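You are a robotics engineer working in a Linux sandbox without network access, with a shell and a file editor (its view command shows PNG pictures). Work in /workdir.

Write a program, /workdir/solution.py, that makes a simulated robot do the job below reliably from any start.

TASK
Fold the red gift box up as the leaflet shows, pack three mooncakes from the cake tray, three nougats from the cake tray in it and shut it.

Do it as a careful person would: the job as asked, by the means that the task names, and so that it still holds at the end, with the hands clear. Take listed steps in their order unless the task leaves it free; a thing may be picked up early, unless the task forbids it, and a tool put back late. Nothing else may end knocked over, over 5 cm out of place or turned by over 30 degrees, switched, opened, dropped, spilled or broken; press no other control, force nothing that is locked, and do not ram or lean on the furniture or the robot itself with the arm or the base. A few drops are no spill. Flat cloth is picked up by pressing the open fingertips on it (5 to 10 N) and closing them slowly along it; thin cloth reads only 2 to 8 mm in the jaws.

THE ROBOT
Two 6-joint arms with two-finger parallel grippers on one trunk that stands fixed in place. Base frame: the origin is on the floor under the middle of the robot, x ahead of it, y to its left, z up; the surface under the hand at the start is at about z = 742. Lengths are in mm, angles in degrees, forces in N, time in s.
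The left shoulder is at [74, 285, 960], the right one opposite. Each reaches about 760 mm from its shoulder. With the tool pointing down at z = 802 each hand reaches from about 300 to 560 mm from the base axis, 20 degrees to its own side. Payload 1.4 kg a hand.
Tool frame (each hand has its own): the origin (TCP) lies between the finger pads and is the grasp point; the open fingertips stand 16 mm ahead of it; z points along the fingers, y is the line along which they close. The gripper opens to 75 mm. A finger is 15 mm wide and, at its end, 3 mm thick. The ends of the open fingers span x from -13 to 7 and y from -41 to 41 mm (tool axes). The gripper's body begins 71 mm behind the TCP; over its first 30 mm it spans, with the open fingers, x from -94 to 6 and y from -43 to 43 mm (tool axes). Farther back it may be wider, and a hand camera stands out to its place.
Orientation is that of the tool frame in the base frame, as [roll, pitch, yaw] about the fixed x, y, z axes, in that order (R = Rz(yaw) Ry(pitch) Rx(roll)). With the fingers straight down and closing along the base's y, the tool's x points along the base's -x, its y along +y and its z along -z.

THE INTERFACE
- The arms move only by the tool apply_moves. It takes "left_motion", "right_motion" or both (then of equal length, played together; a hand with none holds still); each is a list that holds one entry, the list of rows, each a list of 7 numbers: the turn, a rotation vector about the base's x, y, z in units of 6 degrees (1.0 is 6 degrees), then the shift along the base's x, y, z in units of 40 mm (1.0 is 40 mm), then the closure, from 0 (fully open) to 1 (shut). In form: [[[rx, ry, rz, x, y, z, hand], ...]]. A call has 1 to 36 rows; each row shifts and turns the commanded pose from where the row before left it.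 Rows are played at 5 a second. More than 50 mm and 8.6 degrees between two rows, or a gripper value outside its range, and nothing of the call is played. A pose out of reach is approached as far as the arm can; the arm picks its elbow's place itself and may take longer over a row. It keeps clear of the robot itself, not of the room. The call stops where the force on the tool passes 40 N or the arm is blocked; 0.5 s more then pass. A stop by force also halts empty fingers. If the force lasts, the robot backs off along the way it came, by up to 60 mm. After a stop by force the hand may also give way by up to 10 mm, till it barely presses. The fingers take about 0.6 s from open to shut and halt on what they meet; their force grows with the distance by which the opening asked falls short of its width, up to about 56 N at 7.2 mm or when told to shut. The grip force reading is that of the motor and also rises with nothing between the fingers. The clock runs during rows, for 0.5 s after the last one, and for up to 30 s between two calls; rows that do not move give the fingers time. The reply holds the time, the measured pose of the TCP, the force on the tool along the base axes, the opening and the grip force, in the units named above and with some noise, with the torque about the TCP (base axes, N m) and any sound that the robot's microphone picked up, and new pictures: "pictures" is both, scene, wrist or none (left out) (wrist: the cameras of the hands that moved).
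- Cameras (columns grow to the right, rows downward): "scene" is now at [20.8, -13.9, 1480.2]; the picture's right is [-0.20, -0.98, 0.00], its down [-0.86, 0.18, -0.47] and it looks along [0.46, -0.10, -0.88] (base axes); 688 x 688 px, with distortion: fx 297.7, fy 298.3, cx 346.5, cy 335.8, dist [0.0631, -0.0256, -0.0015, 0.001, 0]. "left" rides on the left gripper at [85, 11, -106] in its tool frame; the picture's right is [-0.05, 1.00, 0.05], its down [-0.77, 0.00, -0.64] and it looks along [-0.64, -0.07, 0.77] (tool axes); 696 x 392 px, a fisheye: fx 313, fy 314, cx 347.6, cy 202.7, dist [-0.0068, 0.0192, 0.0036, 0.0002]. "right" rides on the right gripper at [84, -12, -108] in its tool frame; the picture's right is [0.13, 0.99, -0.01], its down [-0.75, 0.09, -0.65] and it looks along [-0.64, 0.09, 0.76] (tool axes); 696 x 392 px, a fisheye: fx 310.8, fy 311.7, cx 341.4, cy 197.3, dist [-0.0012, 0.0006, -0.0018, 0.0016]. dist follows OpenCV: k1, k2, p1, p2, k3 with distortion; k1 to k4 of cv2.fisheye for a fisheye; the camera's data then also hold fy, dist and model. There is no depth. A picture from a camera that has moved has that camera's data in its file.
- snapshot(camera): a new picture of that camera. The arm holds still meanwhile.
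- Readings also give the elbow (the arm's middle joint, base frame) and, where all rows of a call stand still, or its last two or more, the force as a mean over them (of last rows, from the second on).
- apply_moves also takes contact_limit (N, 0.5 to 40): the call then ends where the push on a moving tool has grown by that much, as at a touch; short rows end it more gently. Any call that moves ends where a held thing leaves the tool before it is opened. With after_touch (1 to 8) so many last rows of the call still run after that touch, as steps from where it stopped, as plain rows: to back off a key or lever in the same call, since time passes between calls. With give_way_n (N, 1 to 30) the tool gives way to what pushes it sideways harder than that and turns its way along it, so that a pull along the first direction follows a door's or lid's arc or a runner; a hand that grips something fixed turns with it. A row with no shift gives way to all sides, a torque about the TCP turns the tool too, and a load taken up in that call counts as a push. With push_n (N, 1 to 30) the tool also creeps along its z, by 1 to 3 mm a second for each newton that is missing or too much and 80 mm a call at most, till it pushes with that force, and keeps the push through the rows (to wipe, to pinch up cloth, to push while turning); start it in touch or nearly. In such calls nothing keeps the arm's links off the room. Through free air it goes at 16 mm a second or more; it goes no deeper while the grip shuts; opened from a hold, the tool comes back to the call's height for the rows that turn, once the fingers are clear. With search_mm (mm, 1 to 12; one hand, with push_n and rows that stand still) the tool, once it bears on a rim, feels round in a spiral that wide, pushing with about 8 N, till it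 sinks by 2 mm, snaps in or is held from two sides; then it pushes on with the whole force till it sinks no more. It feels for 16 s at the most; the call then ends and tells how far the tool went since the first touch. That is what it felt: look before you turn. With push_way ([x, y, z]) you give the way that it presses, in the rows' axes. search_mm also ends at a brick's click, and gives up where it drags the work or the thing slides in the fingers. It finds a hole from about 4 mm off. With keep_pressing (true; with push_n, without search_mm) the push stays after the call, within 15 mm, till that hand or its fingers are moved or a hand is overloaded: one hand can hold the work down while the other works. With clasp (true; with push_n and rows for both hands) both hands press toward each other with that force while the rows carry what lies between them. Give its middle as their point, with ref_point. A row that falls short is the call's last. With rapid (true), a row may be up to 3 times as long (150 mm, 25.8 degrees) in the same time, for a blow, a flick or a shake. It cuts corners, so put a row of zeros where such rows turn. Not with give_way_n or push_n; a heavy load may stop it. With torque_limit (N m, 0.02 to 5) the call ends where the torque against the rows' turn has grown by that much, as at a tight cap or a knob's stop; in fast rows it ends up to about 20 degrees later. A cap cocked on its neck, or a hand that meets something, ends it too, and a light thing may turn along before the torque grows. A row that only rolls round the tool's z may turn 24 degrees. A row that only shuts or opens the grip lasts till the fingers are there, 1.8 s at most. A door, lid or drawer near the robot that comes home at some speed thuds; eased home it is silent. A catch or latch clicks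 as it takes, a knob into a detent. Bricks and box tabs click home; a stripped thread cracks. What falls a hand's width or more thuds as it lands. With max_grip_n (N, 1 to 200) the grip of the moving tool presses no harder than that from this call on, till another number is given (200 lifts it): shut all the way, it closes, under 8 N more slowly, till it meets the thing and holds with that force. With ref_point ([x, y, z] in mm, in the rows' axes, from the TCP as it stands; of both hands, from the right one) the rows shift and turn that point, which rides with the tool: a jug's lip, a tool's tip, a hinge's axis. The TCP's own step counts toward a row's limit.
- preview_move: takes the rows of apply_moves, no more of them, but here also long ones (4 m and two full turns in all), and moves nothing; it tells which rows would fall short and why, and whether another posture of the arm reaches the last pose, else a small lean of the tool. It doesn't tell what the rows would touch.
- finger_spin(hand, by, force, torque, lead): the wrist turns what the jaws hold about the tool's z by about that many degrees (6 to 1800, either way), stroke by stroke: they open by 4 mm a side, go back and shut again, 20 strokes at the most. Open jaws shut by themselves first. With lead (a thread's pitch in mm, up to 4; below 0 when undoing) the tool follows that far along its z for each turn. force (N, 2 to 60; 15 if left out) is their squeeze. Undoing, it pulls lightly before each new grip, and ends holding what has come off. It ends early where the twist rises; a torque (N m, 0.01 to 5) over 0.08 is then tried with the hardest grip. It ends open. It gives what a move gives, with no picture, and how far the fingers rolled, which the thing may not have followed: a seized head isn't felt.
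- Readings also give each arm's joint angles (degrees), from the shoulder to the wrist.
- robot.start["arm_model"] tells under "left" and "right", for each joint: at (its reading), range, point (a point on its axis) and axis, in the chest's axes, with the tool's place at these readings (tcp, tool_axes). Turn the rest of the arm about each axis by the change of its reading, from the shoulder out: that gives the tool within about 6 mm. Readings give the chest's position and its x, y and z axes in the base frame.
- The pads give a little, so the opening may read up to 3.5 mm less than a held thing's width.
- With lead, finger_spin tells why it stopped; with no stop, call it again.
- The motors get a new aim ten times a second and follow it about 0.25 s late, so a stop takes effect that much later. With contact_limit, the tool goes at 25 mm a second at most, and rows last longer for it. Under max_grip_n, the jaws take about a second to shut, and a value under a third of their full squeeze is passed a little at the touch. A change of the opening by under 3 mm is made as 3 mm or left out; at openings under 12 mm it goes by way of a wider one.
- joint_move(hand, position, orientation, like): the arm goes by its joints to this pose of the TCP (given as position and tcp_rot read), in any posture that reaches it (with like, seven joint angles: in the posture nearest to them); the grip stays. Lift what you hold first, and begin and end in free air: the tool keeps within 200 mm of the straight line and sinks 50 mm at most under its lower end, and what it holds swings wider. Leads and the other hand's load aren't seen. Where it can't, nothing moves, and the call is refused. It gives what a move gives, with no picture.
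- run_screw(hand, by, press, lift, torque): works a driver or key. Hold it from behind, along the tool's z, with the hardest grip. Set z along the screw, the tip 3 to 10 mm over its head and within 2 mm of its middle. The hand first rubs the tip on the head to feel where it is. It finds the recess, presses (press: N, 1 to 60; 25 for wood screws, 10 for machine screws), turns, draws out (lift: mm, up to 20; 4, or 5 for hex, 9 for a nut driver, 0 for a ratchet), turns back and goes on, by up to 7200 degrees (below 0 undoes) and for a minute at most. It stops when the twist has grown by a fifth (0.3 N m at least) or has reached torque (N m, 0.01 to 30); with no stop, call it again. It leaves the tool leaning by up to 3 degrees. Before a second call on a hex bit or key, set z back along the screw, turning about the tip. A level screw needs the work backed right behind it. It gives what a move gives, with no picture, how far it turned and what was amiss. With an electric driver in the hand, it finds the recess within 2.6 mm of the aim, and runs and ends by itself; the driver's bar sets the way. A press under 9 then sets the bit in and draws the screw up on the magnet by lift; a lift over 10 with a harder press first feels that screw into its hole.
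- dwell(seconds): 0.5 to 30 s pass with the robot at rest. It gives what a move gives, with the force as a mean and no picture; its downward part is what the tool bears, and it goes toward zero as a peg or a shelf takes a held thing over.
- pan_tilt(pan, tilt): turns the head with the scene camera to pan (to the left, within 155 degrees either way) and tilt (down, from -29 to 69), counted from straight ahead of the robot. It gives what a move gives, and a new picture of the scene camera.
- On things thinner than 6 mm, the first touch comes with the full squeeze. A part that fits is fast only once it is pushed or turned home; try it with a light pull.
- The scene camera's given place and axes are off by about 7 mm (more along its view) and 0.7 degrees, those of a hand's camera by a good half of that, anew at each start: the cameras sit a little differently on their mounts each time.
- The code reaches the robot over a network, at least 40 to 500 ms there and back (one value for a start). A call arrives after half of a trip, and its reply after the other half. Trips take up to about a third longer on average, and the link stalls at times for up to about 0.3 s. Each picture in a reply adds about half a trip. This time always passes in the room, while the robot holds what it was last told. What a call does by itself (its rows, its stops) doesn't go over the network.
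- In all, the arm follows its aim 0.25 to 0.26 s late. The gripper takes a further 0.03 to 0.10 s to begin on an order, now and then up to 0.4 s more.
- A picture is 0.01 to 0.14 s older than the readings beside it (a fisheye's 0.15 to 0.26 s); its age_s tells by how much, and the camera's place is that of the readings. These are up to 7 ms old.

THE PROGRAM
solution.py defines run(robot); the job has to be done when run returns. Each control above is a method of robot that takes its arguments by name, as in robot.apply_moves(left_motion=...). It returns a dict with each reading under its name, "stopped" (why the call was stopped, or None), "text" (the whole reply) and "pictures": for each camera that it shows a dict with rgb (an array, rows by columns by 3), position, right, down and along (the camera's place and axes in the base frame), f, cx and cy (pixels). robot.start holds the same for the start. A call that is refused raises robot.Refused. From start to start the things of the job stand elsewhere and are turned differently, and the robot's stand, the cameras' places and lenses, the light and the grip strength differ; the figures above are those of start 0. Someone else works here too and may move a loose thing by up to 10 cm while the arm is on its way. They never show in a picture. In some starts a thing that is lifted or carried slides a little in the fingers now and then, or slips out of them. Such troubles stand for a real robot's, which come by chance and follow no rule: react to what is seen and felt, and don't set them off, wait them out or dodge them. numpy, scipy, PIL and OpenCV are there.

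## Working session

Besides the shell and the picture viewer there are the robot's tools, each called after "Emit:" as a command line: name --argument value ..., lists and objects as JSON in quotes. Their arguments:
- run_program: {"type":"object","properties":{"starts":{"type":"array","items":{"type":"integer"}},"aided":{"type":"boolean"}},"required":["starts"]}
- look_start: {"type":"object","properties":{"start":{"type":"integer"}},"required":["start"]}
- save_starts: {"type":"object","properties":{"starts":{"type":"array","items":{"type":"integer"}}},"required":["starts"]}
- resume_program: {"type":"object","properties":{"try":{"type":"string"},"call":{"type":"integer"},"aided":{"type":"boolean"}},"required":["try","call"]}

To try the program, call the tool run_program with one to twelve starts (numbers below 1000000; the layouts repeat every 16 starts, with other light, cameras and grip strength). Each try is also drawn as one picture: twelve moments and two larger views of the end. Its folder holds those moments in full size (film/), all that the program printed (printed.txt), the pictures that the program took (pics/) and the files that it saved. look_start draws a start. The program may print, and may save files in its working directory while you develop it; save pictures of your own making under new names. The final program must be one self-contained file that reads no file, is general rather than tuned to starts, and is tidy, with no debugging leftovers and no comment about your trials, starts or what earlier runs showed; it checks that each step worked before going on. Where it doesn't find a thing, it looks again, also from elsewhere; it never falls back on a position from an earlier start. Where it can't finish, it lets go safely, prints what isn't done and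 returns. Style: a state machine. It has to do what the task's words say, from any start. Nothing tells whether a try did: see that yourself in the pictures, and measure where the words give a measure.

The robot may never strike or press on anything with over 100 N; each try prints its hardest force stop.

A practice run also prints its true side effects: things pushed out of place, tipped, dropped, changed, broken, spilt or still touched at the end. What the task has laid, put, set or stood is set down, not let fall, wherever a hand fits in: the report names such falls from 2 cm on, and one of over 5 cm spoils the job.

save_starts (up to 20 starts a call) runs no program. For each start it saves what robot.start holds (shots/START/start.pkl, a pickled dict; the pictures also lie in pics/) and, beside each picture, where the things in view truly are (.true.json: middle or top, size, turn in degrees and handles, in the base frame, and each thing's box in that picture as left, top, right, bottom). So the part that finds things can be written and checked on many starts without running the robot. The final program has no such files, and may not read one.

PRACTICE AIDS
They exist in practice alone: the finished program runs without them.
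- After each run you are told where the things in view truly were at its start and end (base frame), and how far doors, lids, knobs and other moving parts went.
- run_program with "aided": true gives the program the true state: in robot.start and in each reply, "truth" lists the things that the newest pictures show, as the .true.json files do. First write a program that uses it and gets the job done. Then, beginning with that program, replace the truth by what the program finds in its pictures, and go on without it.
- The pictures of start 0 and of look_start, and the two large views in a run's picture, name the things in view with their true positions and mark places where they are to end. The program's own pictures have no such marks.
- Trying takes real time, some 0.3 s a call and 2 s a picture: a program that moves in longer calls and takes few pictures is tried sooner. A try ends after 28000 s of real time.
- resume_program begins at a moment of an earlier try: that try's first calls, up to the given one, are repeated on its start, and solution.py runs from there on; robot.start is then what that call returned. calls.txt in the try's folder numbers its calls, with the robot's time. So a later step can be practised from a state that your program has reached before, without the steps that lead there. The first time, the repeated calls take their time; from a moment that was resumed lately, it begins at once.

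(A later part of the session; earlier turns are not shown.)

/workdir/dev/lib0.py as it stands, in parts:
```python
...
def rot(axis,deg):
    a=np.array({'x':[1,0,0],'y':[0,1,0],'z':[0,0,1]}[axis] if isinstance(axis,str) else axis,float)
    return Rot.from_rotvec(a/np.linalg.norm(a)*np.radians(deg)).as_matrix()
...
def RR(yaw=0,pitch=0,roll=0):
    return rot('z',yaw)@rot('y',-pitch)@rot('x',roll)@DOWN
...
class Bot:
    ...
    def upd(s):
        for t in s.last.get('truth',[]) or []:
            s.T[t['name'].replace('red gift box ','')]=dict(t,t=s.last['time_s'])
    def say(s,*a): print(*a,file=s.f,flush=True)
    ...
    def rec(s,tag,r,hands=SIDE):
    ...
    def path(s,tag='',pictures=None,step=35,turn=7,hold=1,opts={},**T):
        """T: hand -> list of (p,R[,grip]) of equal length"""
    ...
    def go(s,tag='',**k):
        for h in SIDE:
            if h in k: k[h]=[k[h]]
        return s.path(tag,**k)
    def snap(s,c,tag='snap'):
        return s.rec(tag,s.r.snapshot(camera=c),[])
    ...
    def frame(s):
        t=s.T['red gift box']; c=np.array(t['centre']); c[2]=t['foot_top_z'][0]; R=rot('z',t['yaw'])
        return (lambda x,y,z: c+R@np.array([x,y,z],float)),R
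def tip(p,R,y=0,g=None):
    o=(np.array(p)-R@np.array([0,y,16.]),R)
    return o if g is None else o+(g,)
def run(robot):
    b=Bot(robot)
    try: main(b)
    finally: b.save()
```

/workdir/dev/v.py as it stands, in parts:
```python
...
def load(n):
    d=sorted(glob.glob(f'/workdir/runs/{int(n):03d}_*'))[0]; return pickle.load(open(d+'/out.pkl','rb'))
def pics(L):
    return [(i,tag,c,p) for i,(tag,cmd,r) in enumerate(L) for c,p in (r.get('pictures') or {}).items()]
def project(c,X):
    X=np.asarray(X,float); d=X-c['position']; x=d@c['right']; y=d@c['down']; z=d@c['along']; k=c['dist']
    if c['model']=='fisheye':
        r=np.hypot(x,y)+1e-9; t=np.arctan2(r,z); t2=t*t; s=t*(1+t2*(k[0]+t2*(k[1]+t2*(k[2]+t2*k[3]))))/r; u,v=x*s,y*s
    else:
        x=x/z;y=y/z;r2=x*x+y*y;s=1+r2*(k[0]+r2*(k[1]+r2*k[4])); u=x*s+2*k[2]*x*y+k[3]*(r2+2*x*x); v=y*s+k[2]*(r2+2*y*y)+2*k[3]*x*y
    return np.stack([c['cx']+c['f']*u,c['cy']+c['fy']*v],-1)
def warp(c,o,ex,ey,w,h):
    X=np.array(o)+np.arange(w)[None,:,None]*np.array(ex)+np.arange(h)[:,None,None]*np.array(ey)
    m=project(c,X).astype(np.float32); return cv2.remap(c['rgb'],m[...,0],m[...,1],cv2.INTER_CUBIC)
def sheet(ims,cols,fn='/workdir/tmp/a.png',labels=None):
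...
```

View /workdir/tmp/a.png

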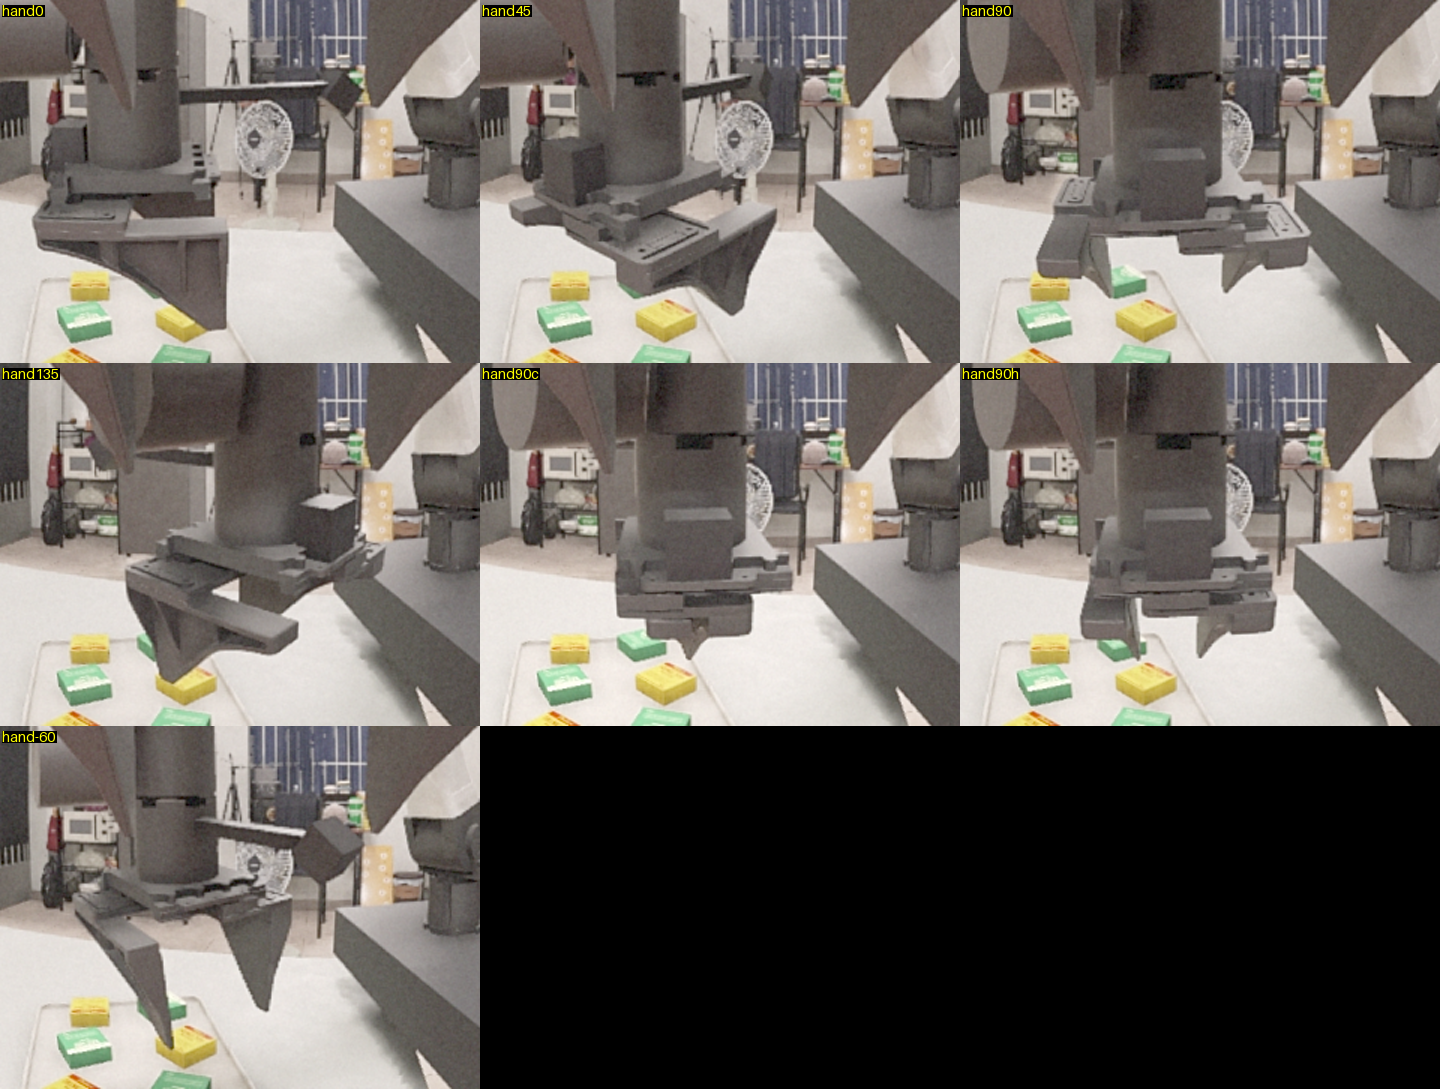

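```bash
cd /workdir; python3 -c "
import sys; sys.path.insert(0,'dev')
from v import *
from lib0 import *
L=load(3); P={p[1]:p for p in pics(L) if p[1].startswith('hand')}
g=lambda a:(255*(a/255.)**.5).astype(np.uint8)
def grid(c,p,R,o,ax,a0,a1,z0,z1,S=2.5):
    e=np.eye(3)
    im=g(warp(c,p+R@(np.array(o)+a0*e[ax]+z0*e[2]),R[:,ax]/S,R[:,2]/S,int((a1-a0)*S),int((z1-z0)*S))).copy()
    for a in range(a0,a1,20):
        for z in range(z0,z1,20): cv2.circle(im,(int((a-a0)*S),int((z-z0)*S)),1,(255,0,0),-1)
        cv2.putText(im,str(a),(int((a-a0)*S)-6,12),0,.35,(255,255,0))
    for z in range(z0,z1,20): cv2.putText(im,str(z),(0,int((z-z0)*S)+4),0,.35,(255,255,0))
    return im
def pose(r,h): return np.array(r[h+'_position']), Rot.from_euler('xyz',r[h+'_tcp_rot'],degrees=True).as_matrix()
ims=[]
i,_,_,c=P['hand0']; p,R=pose(L[i-1][2],'right'); ims.append(grid(c,p,R,[0,45,0],0,-120,120,-160,40))
i,_,_,c=P['hand90']; p,R=pose(L[i-1][2],'right'); ims.append(grid(c,p,R,[-85,0,0],1,-120,120,-160,40))
r=L[0][2];p,R=pose(r,'right'); c=r['pictures']['right']; ims.append(grid(c,p,R,[6,0,0],1,-80,80,-100,25,3.7))
ims.append(grid(c,p,R,[0,37.5,0],0,-100,40,-100,25,3.7))
sheet(ims,2)
"
```

```text
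(no output)
```

View /workdir/tmp/a.png

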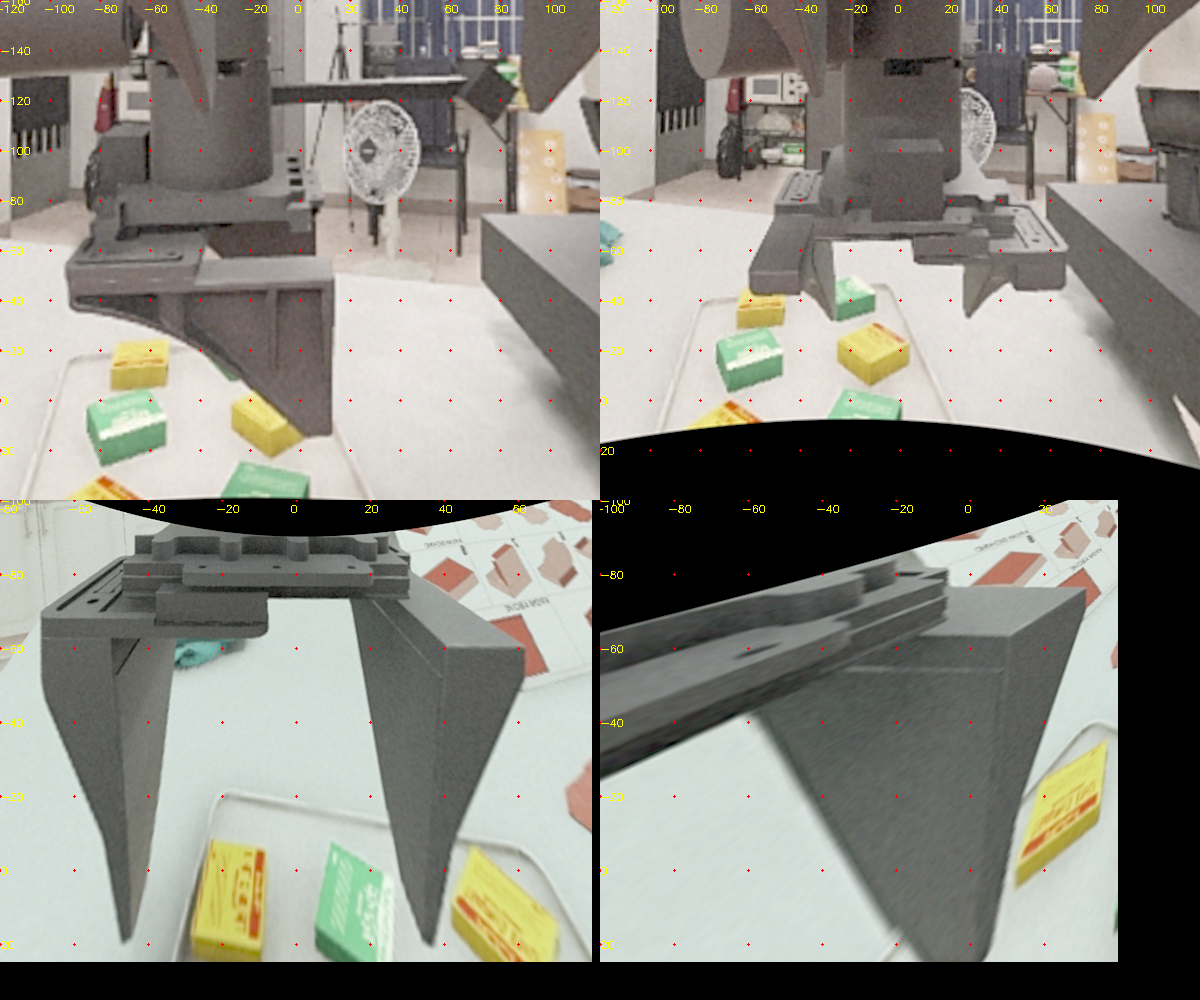

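```bash
cd /workdir; python3 -c "
import sys; sys.path.insert(0,'dev')
from v import *
L=load(3); P=[p for p in pics(L) if p[1].startswith('blank')]
P=[P[i] for i in (1,2,3,4,5,6,7,11)]
sheet([p[3]['rgb'][::-1,::-1] for p in P],2,labels=[str(p[0]) for p in P])
"
```

```text
(no output)
```

View /workdir/tmp/a.png

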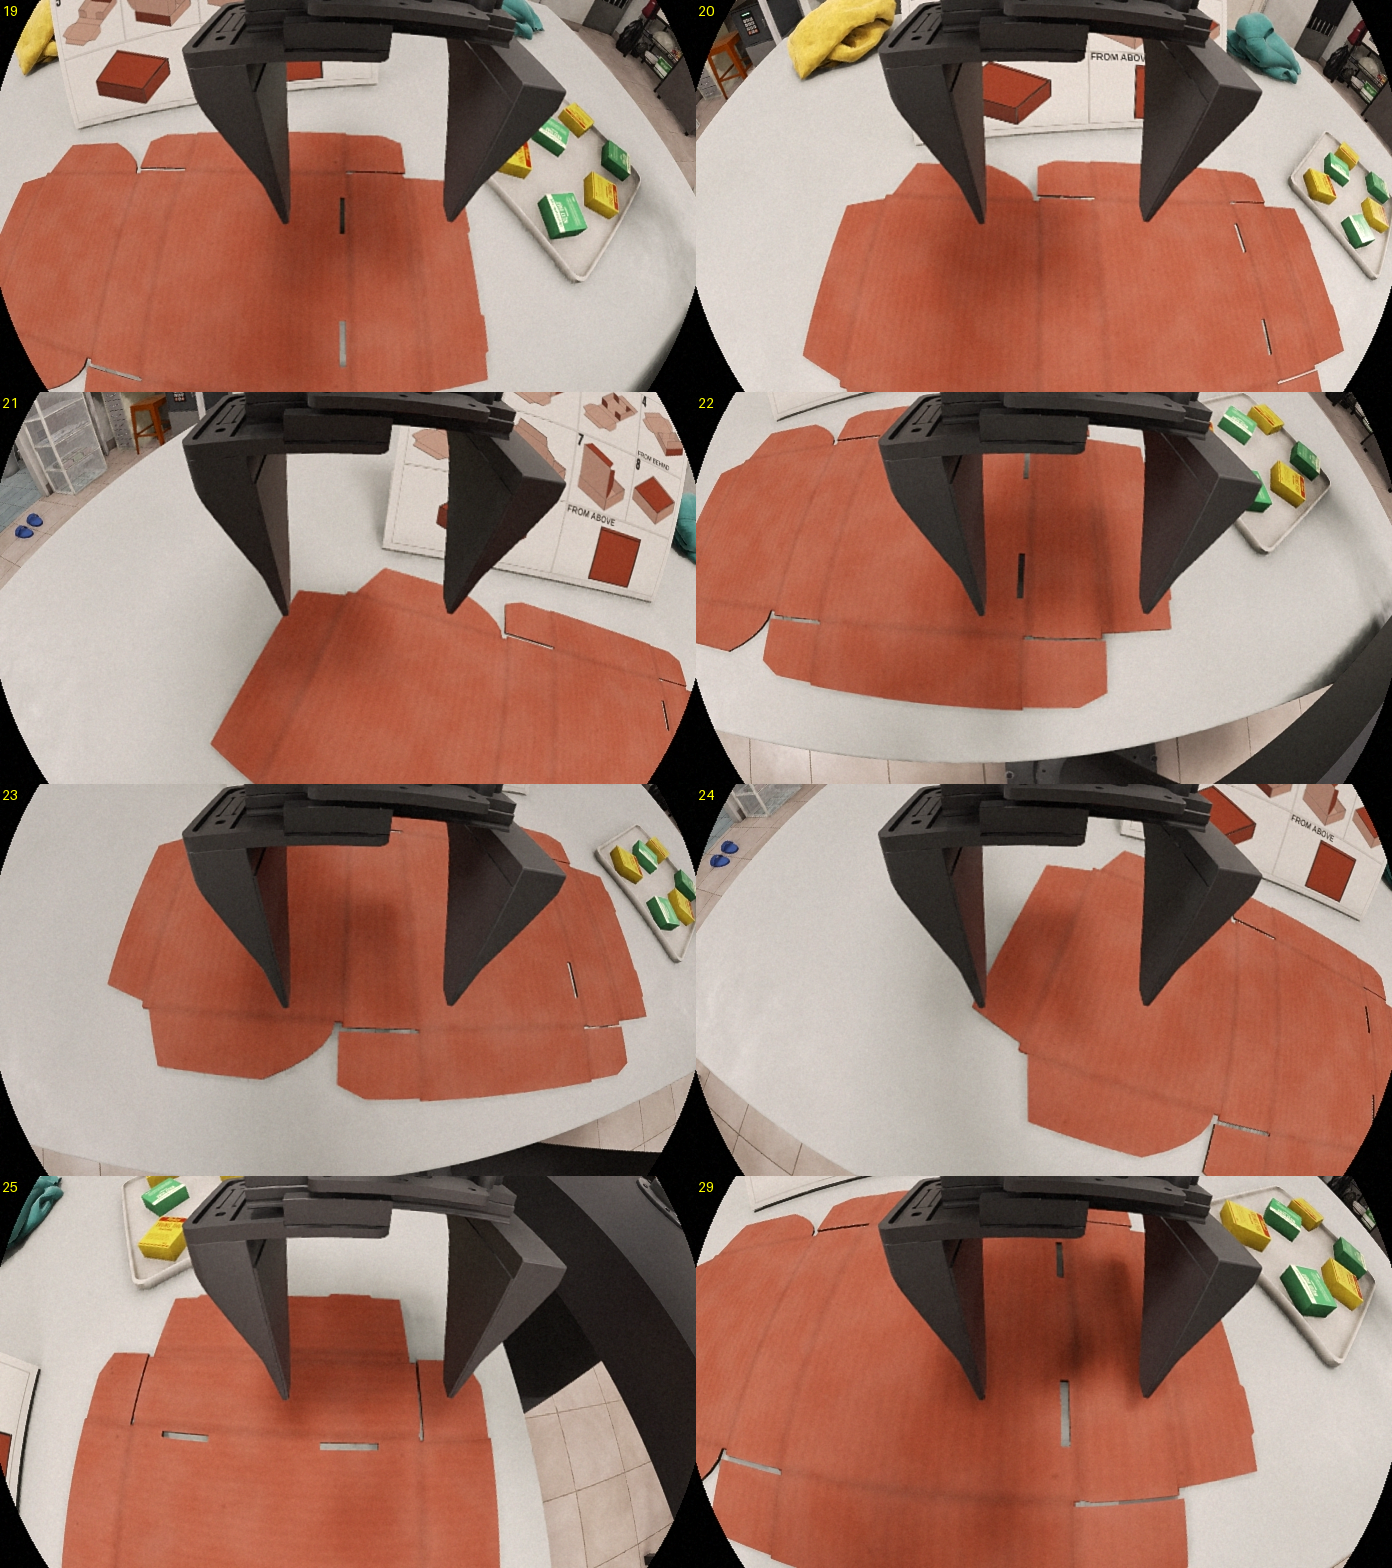

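```bash
cd /workdir; cat > dev/fit0.py <<'EOF'
import sys; sys.path.insert(0,'dev')
from v import *
from lib0 import *
from scipy.optimize import least_squares
from scipy import ndimage as ndi
import collections
acc=collections.defaultdict(list)
for i in range(16):
    T={}
    for c in ['scene','left','right']:
        for t in json.load(open(f'shots/{i}/pics/000_{c}.true.json'))['things']: T[t['name']]=t
    b=T['red gift box']; R=rot('z',b['yaw'])
    for k,t in T.items():
        if 'pivot' in t:
            n=k[13:].replace('left ','').replace('right ','')
            f=lambda p:(lambda q:[abs(q[0]),q[1]])(R.T@(np.array(p)-b['centre']))
            acc[n].append(f(t['pivot'])+f(t['centre'])+f(t.get('handles',[b['centre']])[0]))
for k,v in acc.items(): print(k,len(v),np.round(np.mean(v,0),1))
H=np.array([(0,-196),(38,-196),(40,-198),(70,-198),(72,-196),(98,-196),(98,-146),(101.5,-141),(104,-141),(141,-141),(153,-129),(153,-83),(155,-83),(155,84),(153,84),(153,129),(141,141),(104,141),(97,144),(112,152),(126,170),(134,190),(138,205),(138,280),(97,300),(97,303),(92,303),(82,347),(0,347)],float)
L=load(3); P=[p for p in pics(L) if p[1].startswith('blank')]
def red(a):
    a=a.astype(np.float32); return (a[...,0]-a[...,1])/(a[...,0]+a[...,1]+20)
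B=np.array([425,126,745.]); RB=rot('z',-20.4)
def cam(c,v):
    Q=Rot.from_rotvec(v[3:]/200).as_matrix(); return dict(c,position=c['position']+v[:3],**{k:Q@c[k] for k in('right','down','along')})
def samples(H):
    o=[]
    for i in range(len(H)-1):
        n=int(np.linalg.norm(H[i+1]-H[i])/3)
        for s in(1,-1):
            for t in (np.arange(1,n)/max(n,1)): o.append((i,t,s))
    return np.array(o)
S=samples(H)
def pts(H,dt=0):
    i=S[:,0].astype(int); t=S[:,1:2]+dt; q=H[i]*(1-t)+H[i+1]*t; q=np.c_[q[:,0]*S[:,2],q[:,1],0*t]; return q@RB.T+B
V=[];ims=[]
for _,_,h,c in P:
    v=np.zeros(6); r=red(c['rgb']); g=c['rgb'][...,1].astype(np.float32)
    for rng in (40,30,20,12,8,5,4):
        cc=cam(c,v); X=pts(H); u=project(cc,X); t=project(cc,pts(H,.01))-u; t/=np.linalg.norm(t,axis=1)[:,None]; n=np.c_[-t[:,1],t[:,0]]*S[:,2:3]
        k=np.arange(-rng-3,rng+3.1,.5); q=u[:,None]+k[None,:,None]*n[:,None]
        a=ndi.map_coordinates(r,[q[...,1],q[...,0]],order=1,cval=np.nan); gg=ndi.map_coordinates(g,[q[...,1],q[...,0]],order=1,cval=0)
        ok=(a[:,:-12]>.2)&(a[:,12:]<.1)&(gg[:,12:]>110); sc=np.where(ok,gg[:,8:-4]-gg[:,4:-8],0)/(1+(k[6:-6]/rng)**2); j=sc.argmax(1); m=sc.max(1)>8; e=u+k[6:-6][j][:,None]*n
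        f=lambda v:np.r_[((project(cam(c,v),X[m])-e[m])*n[m]).sum(1),v*.02]
        s=least_squares(f,v,loss='cauchy',f_scale=rng/4); v=s.x
    V.append(v); print(h,m.sum(),np.round(v[:3],1),np.round(np.degrees(v[3:]/200),1),np.round(np.median(abs(s.fun)),2))
    ims.append(warp(cam(c,v),B+RB@[170,360,0],-RB[:,1]/2.5,-RB[:,0]/2.5,1430,850))
pickle.dump(V,open('tmp/V.pkl','wb'))
A=np.array(ims[:12]).astype(np.float32); A[A[...,0]<100]=np.nan
im=np.nan_to_num(np.nanmedian(A,0)).astype(np.uint8)
for s in(1,-1): 
    for x,y in H: cv2.circle(im,(int((360-y)*2.5),int((170-x*s)*2.5)),2,(0,0,255),-1)
sheet([im],1)
EOF
python3 dev/fit0.py 2>&1 | grep -v Warn
```

```text
front ear 23 [ 128.7  -83.2  128.  -112.4  119.5 -135.2]
wall top 15 [   1.  -139.6    0.8 -143.1    0.     0. ]
inner wall 14 [   0.8 -146.4    0.9 -172.5    1.1 -190.6]
front wall 15 [   0.5  -86.5    0.7 -113.3    0.     0. ]
side 22 [1.015e+02 1.000e-01 1.280e+02 1.000e-01 0.000e+00 0.000e+00]
back ear 11 [128.4  83.5 127.6 112.5 117.7 135.5]
back wall 11 [  0.4  86.7   0.5 113.4   0.    0. ]
lid wing 5 [ 97.1 221.1 117.8 224.7 134.2 236.8]
lid 1 [  1. 140.   1. 222.   0.   0.]
lid flap 1 [  1. 303.   1. 325.   1. 340.]
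left 331 [-0.5 14.  -6.5] [-1.7 -1.7  1.6] 0.46
left 276 [ 0.2 13.2 -4.6] [-1.5 -1.2  1.4] 0.48
left 303 [-3.5 10.9 -7.7] [-1.2 -2.4  1.9] 0.48
left 240 [-4.3  9.3 -4.9] [-0.5 -1.8  2. ] 0.41
left 327 [-1.1 12.  -5.7] [-1.2 -1.4  1.5] 0.45
left 349 [-3.7 11.7 -8.2] [-0.9 -2.5  1.9] 0.44
left 254 [ 4.2  7.7 -2.7] [ 0.1 -0.7  2.1] 0.4
left 186 [ 6.1  4.4 -6.6] [-2.3 -0.6  1.7] 0.12
left 182 [-9.1  0.4  0.1] [-0.6 -0.7  1.5] 0.01
left 184 [-2.6 12.8 -8.6] [-2.2 -2.3  1.8] 0.51
left 191 [-16.8   7.5  -9.4] [-1.6 -4.8  3.1] 0.47
left 197 [-3.  11.3 -8.8] [-1.4 -2.   1.8] 0.49
right 399 [9.2 6.3 3.7] [-5.4  0.9  1.6] 0.45
right 342 [11.4  7.5  5.6] [-4.6  0.1  1.4] 0.48
right 244 [10.3  6.   1. ] [-4.7  1.1  2.1] 0.44
right 175 [-2.6 -1.8  4.7] [-5.4 -0.7  0.5] 0.04
```

View /workdir/tmp/a.png

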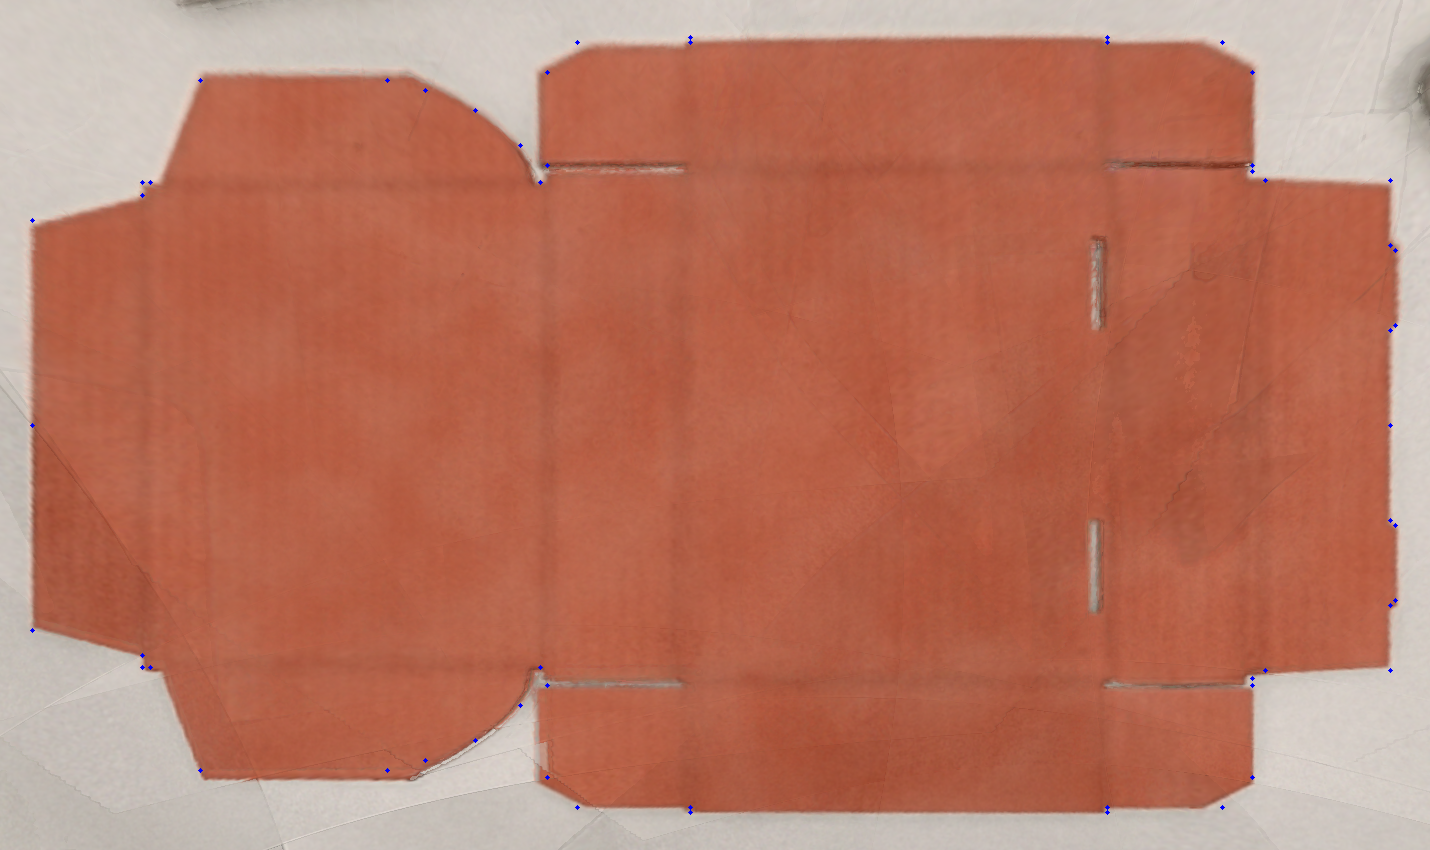

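```bash
cd /workdir; cat > dev/e2.py <<'EOF'
def main(b):
    P0,RB=b.frame()
    PL=lambda *a:P0(*a)-[3,8,-3]
    PR=lambda *a:P0(*a)-[8,-2,-1]
    Rr=RR(50,20); Rl=RR(70,0,-20)
    # left: tool +y points to box -x
    b.go(left=tip(PL(-168,20,120),Rl,38,0.4),right=([361,-200,950],RR(20,10),1))
    b.go(right=tip(PR(20,-55,60),Rr))
    b.go(left=tip(PL(-170,20,15),Rl,23),right=tip(PR(20,-55,15),Rr),hold=2,pictures='both')
    for z in (8,4,1,-2,-5,-8):
        b.go('z%d'%z,left=tip(PL(-170,20,max(z,-4)),Rl,23),right=tip(PR(20,-55,z),Rr),hold=3)
    for x in (-162,-158,-154,-150):
        b.go('x%d'%x,left=tip(PL(x,20,-3),Rl,23),hold=3,pictures='wrist')
    for a in (15,30,45,60,75,90):
        b.go('a%d'%a,left=tip(PL(-101.5-46*np.cos(np.radians(a)),20,46*np.sin(np.radians(a))-3),Rl,23),step=5,hold=3,pictures='wrist')
    for x in (-115,-130,-160):
        b.go('back',left=tip(PL(x,20,43),Rl,23),step=5,hold=3,pictures='wrist')
    b.rec('dwell',b.r.dwell(seconds=20)); b.snap('left')
    b.snap('scene')
EOF
cat dev/lib0.py dev/e2.py > solution.py; python3 -c "
import sys; sys.path.insert(0,'dev')
from lib0 import *
print(rot('z',20)@RR(70,0,-20))"
```

```text
[[-9.48177989e-17 -9.39692621e-01  3.42020143e-01]
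 [-1.00000000e+00  1.38084020e-16 -3.47064303e-17]
 [ 0.00000000e+00 -3.42020143e-01 -9.39692621e-01]]
```

Emit:
run_program --starts '[0]' --aided true

```text
start 0: the program ran to its end; ended at 63 s after 25 calls; force stops 0; side effects: gift is still touched; picture: runs/004_start0/film.png
truly, at the start (base frame, mm): red gift box middle [425.0, 126.0, 744.0], turned -20.0 degrees; mooncake middle [471.0, -344.0, 756.0], turned 10.0 degrees; red gift box inside top [425.0, 128.0, 745.0], turned -20.0 degrees; mooncake middle [358.0, -272.0, 756.0], turned 133.0 degrees; mooncake middle [450.0, -170.0, 756.0], turned 145.0 degrees; nougat middle [388.0, -363.0, 756.0], turned 123.0 degrees; nougat middle [361.0, -186.0, 756.0], turned -17.0 degrees; nougat middle [459.0, -262.0, 756.0], turned 31.0 degrees; red gift box left front ear middle [265.0, 66.0, 744.0], turned to -0.0 degrees (shut 90.0, open 0.0); cake tray middle [414.0, -260.0, 749.0], turned -167.0 degrees; red gift box wall top middle [375.0, -8.0, 744.0], turned to -0.0 degrees (shut 90.0, open 0.0); red gift box inner wall middle [364.0, -35.0, 744.0], turned to -0.0 degrees (shut 90.0, open 0.0); red gift box front wall middle [385.0, 20.0, 744.0], turned to -0.0 degrees (shut 90.0, open 0.0); red gift box left side middle [305.0, 171.0, 744.0], turned to 0.0 degrees (shut 90.0, open 0.0); red gift box right front ear middle [505.0, -24.0, 744.0], turned to 0.0 degrees (shut 90.0, open 0.0); red gift box left back ear middle [344.0, 276.0, 744.0], turned to 0.0 degrees (shut 90.0, open 0.0)
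truly, at the end (base frame, mm): red gift box middle [425.0, 126.0, 744.0], turned -20.0 degrees; mooncake middle [471.0, -344.0, 756.0], turned 10.0 degrees; red gift box inside top [425.0, 128.0, 745.0], turned -20.0 degrees; nougat middle [388.0, -363.0, 756.0], turned 123.0 degrees; red gift box front wall middle [385.0, 20.0, 744.0], turned to 0.0 degrees (shut 90.0, open 0.0); red gift box left side middle [305.0, 171.0, 744.0], turned to -0.0 degrees (shut 90.0, open 0.0); red gift box wall top middle [375.0, -8.0, 744.0], turned to -0.0 degrees (shut 90.0, open 0.0); red gift box inner wall middle [365.0, -35.0, 744.0], turned to -0.0 degrees (shut 90.0, open 0.0); red gift box right front ear middle [506.0, -24.0, 744.0], turned to 0.0 degrees (shut 90.0, open 0.0); red gift box left back ear middle [344.0, 277.0, 744.0], turned to 0.0 degrees (shut 90.0, open 0.0); red gift box right side middle [545.0, 82.0, 744.0], turned to 0.0 degrees (shut 90.0, open 0.0); red gift box left front ear middle [266.0, 66.0, 744.0], turned to 0.0 degrees (shut 90.0, open 0.0); red gift box back wall middle [464.0, 233.0, 744.0], turned to -0.0 degrees (shut 90.0, open 0.0); red gift box right back ear middle [584.0, 187.0, 744.0], turned to 0.0 degrees (shut 90.0, open 0.0); red gift box left lid wing middle [393.0, 378.0, 744.0], turned to -0.0 degrees (shut 90.0, open 0.0); red gift box lid middle [502.0, 334.0, 744.0], turned to 0.0 degrees (shut 90.0, open 0.0)
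truly, parts that move: red gift box left front ear turns from 90 (shut) to 0 (open) degrees: -0 at the start, -0 to -0 on the way, 0 at the end; red gift box wall top turns from 90 (shut) to 0 (open) degrees: -0 at the start, -0 to -0 on the way, -0 at the end; red gift box inner wall turns from 90 (shut) to 0 (open) degrees: -0 at the start, -0 to -0 on the way, -0 at the end; red gift box front wall turns from 90 (shut) to 0 (open) degrees: -0 at the start, -0 to -0 on the way, 0 at the end; red gift box left side turns from 90 (shut) to 0 (open) degrees: 0 at the start, 0 to 0 on the way, -0 at the end; red gift box right front ear turns from 90 (shut) to 0 (open) degrees: 0 at the start, 0 to 0 on the way, 0 at the end; red gift box left back ear turns from 90 (shut) to 0 (open) degrees: 0 at the start, 0 to 0 on the way, 0 at the end; red gift box back wall turns from 90 (shut) to 0 (open) degrees: -0 at the start, -0 to -0 on the way, -0 at the end
```

```bash
cd /workdir; cat runs/004*/log.txt | cut -c1-200
```

```text
# 1  t 3.0 
   l [298.4 184.7 894.5] err [-1.   0.8  1.5] [ 0.1  0.1 -0.2] F [1.8, -0.2, 0.4] w 45.0 0.1
   r [ 361.3 -200.2  950.4] err [ 0.3 -0.2  0.4] [ 0.1  0.  -0.1] F [0.7, 1.4, -0.8] w 0.0 39.2
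   T {} [([425.0, 126.0, 744.0], -20.0, 0)]
# 2  t 5.7 
   r [415.3  64.2 817. ] err [ 1.8 -1.1 -1. ] [-0.1 -0.1 -0.3] F [-5.8, -5.3, 0.8] w 0.0 38.9
   T {} [([425.0, 126.0, 744.0], -20.0, 0)]
# 3  t 7.6 
   l [284.5 190.2 784.2] err [0.2 0.8 1.3] [-0.  -0.1  0. ] F [-0.14, -0.4, 1.23] w 45.0 0.1
   r [413.8  64.8 774.4] err [ 0.3 -0.5  1.4] [-0.2  0.1 -0.2] F [-2.67, -3.23, 1.33] w 0.0 39.3
   T {} [([425.0, 126.0, 744.0], -20.0, 0)]
# 4 z8 t 9.3 
   l [283.9 190.5 776.5] err [-0.4  1.1  0.6] [-0. -0.  0.] F [-0.35, -0.84, 1.93] w 45.0 0.1
   r [414.3  64.5 768. ] err [ 0.8 -0.8  2. ] [-0.1 -0.  -0.2] F [-0.45, -0.43, 1.43] w 0.0 38.5
   T {} [([425.0, 126.0, 744.0], -20.0, 0)]
# 5 z4 t 10.8 
   l [284.1 191.1 772.4] err [-0.2  1.7  0.5] [-0. -0.  0.] F [-0.45, -0.89, 1.89] w 45.0 0.0
   r [414.   64.3 765.2] err [ 0.5 -1.   3.2] [-0.2  0.1 -0.2] F [-3.28, -3.0, 5.23] w 0.0 39.4
   T {} [([425.0, 126.0, 744.0], -20.0, 0)]
# 6 z1 t 12.3 
   l [283.5 190.3 769.5] err [-0.8  0.9  0.6] [-0.  -0.  -0.2] F [0.4, 0.39, 1.85] w 45.0 0.1
   r [413.9  64.1 764.8] err [ 0.4 -1.2  5.8] [-0.2  0.1 -0.3] F [-3.18, -2.89, 8.1] w 0.0 39.3
   T {} [([425.0, 126.0, 744.0], -20.0, 0)]
# 7 z-2 t 13.8 
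   l [283.1 189.7 766.6] err [-1.2  0.3  0.7] [-0.  -0.  -0.2] F [0.24, 0.8, 2.17] w 45.0 0.1
   r [413.7  64.1 764. ] err [ 0.2 -1.2  8. ] [-0.2  0.1 -0.2] F [1.91, 2.43, 12.43] w 0.0 39.2
   T {} [([425.0, 126.0, 744.0], -20.0, 0)]
# 8 z-5 t 15.3 
   l [283.8 190.2 764.4] err [-0.5  0.8  0.5] [-0.  -0.  -0.1] F [-0.5, 0.33, 1.82] w 45.0 0.1
   r [413.5  64.  763.1] err [ 0.  -1.3 10.1] [-0.2  0.1 -0.2] F [-4.52, -3.95, 15.27] w 0.0 39.7
   T {} [([425.0, 126.0, 744.0], -20.0, 0)]
# 9 z-8 t 16.7 
   l [283.8 190.2 764.4] err [-0.5  0.8  0.5] [-0.  -0.  -0.1] F [-0.52, 0.02, 1.86] w 45.0 0.1
   r [413.5  63.7 762.6] err [ 0.  -1.6 12.6] [-0.3  0.1 -0.2] F [-1.69, -1.57, 19.8] w 0.0 38.7
   T {} [([425.0, 126.0, 744.0], -20.0, 0)]
# 10 x-162 t 18.3 
   l [291.4 186.1 765.4] err [-0.4 -0.6  0.5] [-0.2 -0.2 -0.2] F [-1.81, 0.92, 1.3] w 45.0 0.0
   T {} [([425.0, 126.0, 744.0], -20.0, 0)]
# 11 x-158 t 19.8 
   l [295.5 184.6 765. ] err [-0.  -0.7  0.1] [-0.2 -0.2 -0.2] F [-0.08, 0.23, 0.14] w 45.0 0.0
   T {} [([425.0, 126.0, 744.0], -20.0, 0)]
# 12 x-154 t 21.4 
   l [298.8 183.6 765.5] err [-0.5 -0.3  0.6] [-0.2 -0.2 -0.2] F [-1.93, 0.53, 1.55] w 45.0 0.1
   T {} [([425.0, 126.0, 744.0], -20.0, 0)]
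# 13 x-150 t 23.0 
   l [299.7 184.  764.1] err [-3.4  1.4 -0.8] [ 0.   0.6 -0.2] F [-4.16, 0.85, 4.0] w 45.1 0.3
   T {} [([425.0, 126.0, 744.0], -20.0, 0)]
# 14 a15 t 24.9 
   l [306.7 180.4 777.6] err [-0.2 -0.8  0.8] [-0.2 -0.  -0.3] F [0.33, 0.62, -2.48] w 45.0 0.0
   T {} [([425.0, 126.0, 744.0], -20.0, 0)]
# 15 a30 t 26.9 
   l [311.8 179.4 788.2] err [ 0.6 -0.2  0.3] [-0.2 -0.  -0.3] F [0.89, -0.04, -2.35] w 45.0 0.0
   T {} [([425.0, 126.0, 744.0], -20.0, 0)]
# 16 a45 t 28.9 
   l [317.7 176.9 797.8] err [-0.4 -0.2  0.4] [-0.2 -0.  -0.3] F [0.14, 0.36, -2.37] w 45.0 0.1
   T {} [([425.0, 126.0, 744.0], -20.0, 0)]
# 17 a60 t 30.9 
   l [327.  173.6 805.7] err [-0.  -0.3  1. ] [-0.3 -0.1 -0.2] F [-1.07, 0.55, -0.84] w 45.0 0.1
   T {} [([425.0, 126.0, 744.0], -20.0, 0)]
# 18 a75 t 32.8 
   l [338.5 170.2 810.2] err [1.1 0.1 0.9] [-0.3 -0.1 -0.2] F [-2.29, 0.97, 0.51] w 45.0 0.0
   T {} [([425.0, 126.0, 744.0], -20.0, 0)]
# 19 a90 t 34.8 
   l [348.3 165.5 812.4] err [-0.3 -0.5  1.5] [-0.3 -0.1 -0.3] F [-2.16, 0.98, 0.62] w 45.0 0.1
   T {} [([425.0, 126.0, 744.0], -20.0, 0)]
# 20 back t 36.7 
   l [336.  171.1 809.9] err [ 0.1  0.5 -1. ] [-0.2  0.2 -0.1] F [1.96, -0.89, -0.91] w 45.0 0.1
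   T {} [([425.0, 126.0, 744.0], -20.0, 0)]
# 21 back t 38.7 
   l [321.4 175.8 811.3] err [-0.4  0.1  0.4] [-0.1 -0.1 -0.1] F [2.25, -0.52, -1.33] w 45.0 0.1
   T {} [([425.0, 126.0, 744.0], -20.0, 0)]
# 22 back t 41.3 
   l [295.  186.  810.9] err [ 1.3  0.  -0. ] [-0.1 -0.2 -0.1] F [2.23, -0.83, -1.33] w 45.0 0.0
   T {} [([425.0, 126.0, 744.0], -20.0, 0)]
# 23 dwell t 62.0 
   l [295.  186.  810.9] err [ 1.3  0.  -0. ] [-0.1 -0.2 -0.1] F [2.04, -0.77, -1.06] w 45.0 0.0
   r [413.9  63.8 762.6] err [ 0.4 -1.5 12.6] [-0.3 -0.  -0.3] F [-1.94, -1.91, 19.07] w 0.0 38.8
   T {} [([425.0, 126.0, 744.0], -20.0, 0)]
# 24 snap t None 
   ! taken
   T {} [([425.0, 126.0, 744.0], -20.0, 0)]
# 25 snap t None 
   ! taken
   T {} [([425.0, 126.0, 744.0], -20.0, 0)]
```

```bash
cd /workdir; cat > dev/s.py <<'EOF'
# usage: s.py run idx[:cam] ... [-s scale]
import sys; sys.path.insert(0,'/workdir/dev')
from v import *
a=sys.argv[1:]; sc=1; 
if '-s' in a: k=a.index('-s'); sc=float(a[k+1]); a=a[:k]
L=load(a[0]); P=pics(L); ims=[];lab=[]
for s in a[1:]:
    i,_,c=s.partition(':'); lo,_,hi=i.partition('-'); lo=int(lo); hi=int(hi or lo)
    for j,tag,cam,p in P:
        if lo<=j<=hi and (not c or cam[0] in c):
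            im=p['rgb']
            if cam=='scene':
                T=[t for _,_,r in L[:j+1] for t in r.get('truth',[]) if t['name']=='red gift box']
                u=project(p,T[-1]['centre'] if T else [400,150,740]).astype(int); w=int(p['f']*.46);h=int(w*392/696*1.0)
                im=cv2.resize(cv2.getRectSubPix(im,(2*w,2*h),(float(u[0]),float(u[1]))),(696,392),interpolation=cv2.INTER_CUBIC)
            else: im=im[::-1,::-1]
            ims.append(cv2.resize(im,None,fx=sc,fy=sc,interpolation=cv2.INTER_AREA if sc<1 else cv2.INTER_CUBIC)); lab.append(f'{j} {cam[0]} {tag}')
sheet(ims,min(len(ims),max(1,int(2.1/sc))),labels=lab)
EOF
python3 dev/s.py 4 3 10 12 13 14 -s 0.7
```

```text
(no output)
```

View /workdir/tmp/a.png

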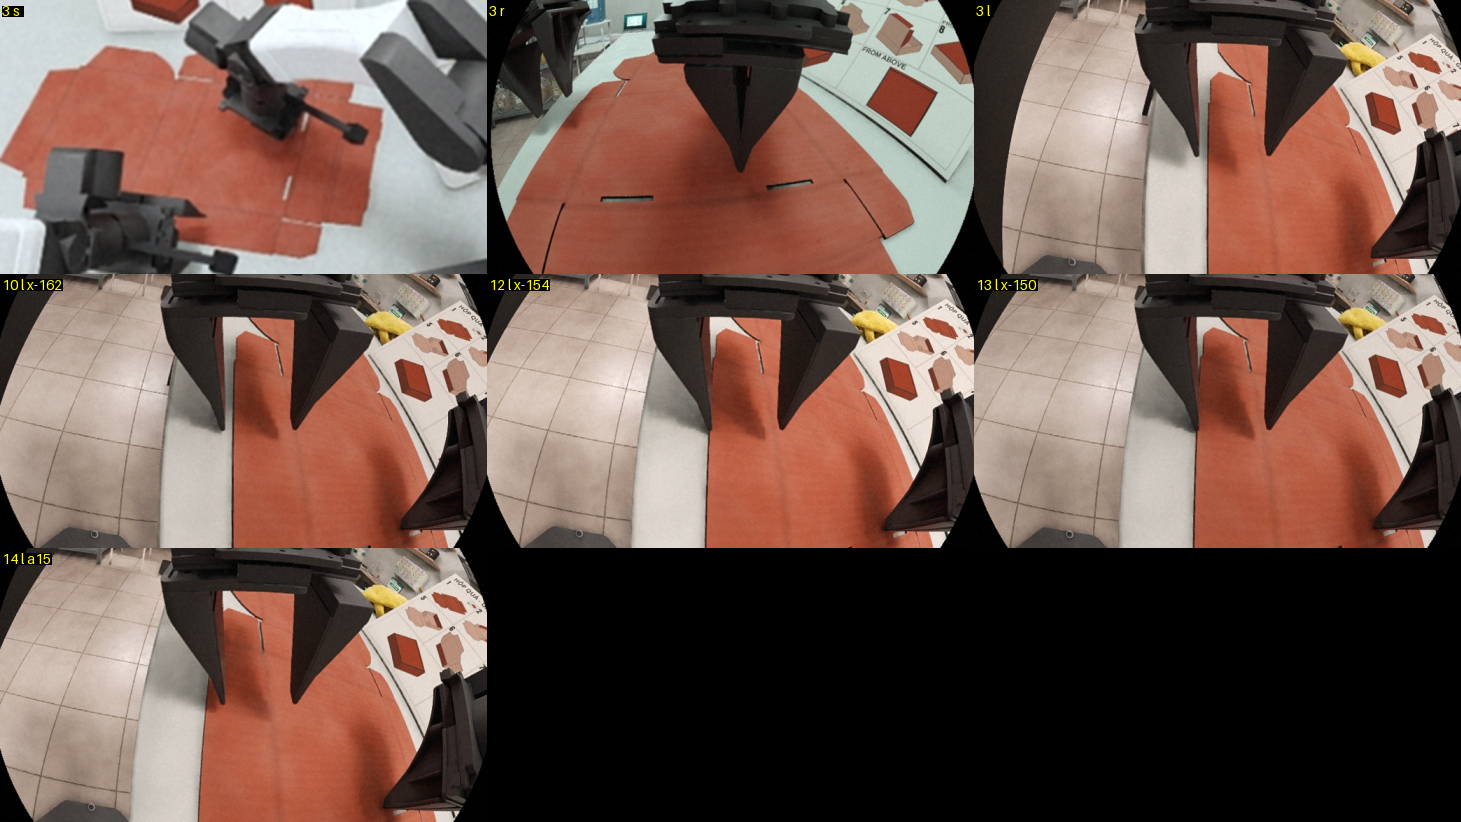

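```bash
cd /workdir; cat > dev/mk.py <<'EOF'
# mk.py exp [run call] : builds solution.py from lib0 + experiment (+ commanded poses for a resume)
import sys; sys.path.insert(0,'/workdir/dev')
from v import *
s=open('dev/lib0.py').read()+open(f'dev/{sys.argv[1]}.py').read()
if len(sys.argv)>2:
    L=load(sys.argv[2]); k=int(sys.argv[3]); cmd=L[k][1]
    T={}
    for _,_,r in L[:k+1]:
        for t in r.get('truth',[]): T[t['name'].replace('red gift box ','')]=t
    s=s.replace("    try: main(b)","    b.cmd={h:(np.array(p),np.array(R)) for h,(p,R) in %r.items()}; b.T={**%r,**b.T}\n    try: main(b)"%({h:(p.tolist(),R.tolist()) for h,(p,R) in cmd.items()},T))
open('solution.py','w').write(s)
EOF
cat > dev/e2.py <<'EOF'
def main(b):
    P0,RB=b.frame()
    PL=lambda *a:P0(*a)-[3,8,-1]
    Rl=RR(70,0,-40)
    b.go(left=tip(PL(-168,20,15),Rl,23))
    for z in (0,-3,-5,-7):
        b.go('z%d'%z,left=tip(PL(-166,20,z),Rl,23),hold=3)
    for x in (-158,-154,-150,-146):
        b.go('x%d'%x,left=tip(PL(x,20,-6),Rl,23),hold=3,pictures='wrist')
    for z in (-3,0,3,6,10):
        b.go('z%d'%z,left=tip(PL(-146,20,z),Rl,23),hold=3,pictures='wrist')
    for a in (30,45,60,75,90):
        b.go('a%d'%a,left=tip(PL(-101.5-42*np.cos(np.radians(a)),20,42*np.sin(np.radians(a))-3),Rl,23),step=5,hold=3,pictures='wrist')
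    for x in (-115,-130,-160):
        b.go('back',left=tip(PL(x,20,43),Rl,23),step=5,hold=3,pictures='wrist')
    b.rec('dwell',b.r.dwell(seconds=20)); b.snap('left')
    b.snap('scene')
EOF
python3 dev/mk.py e2 4 9
```

```text
(no output)
```

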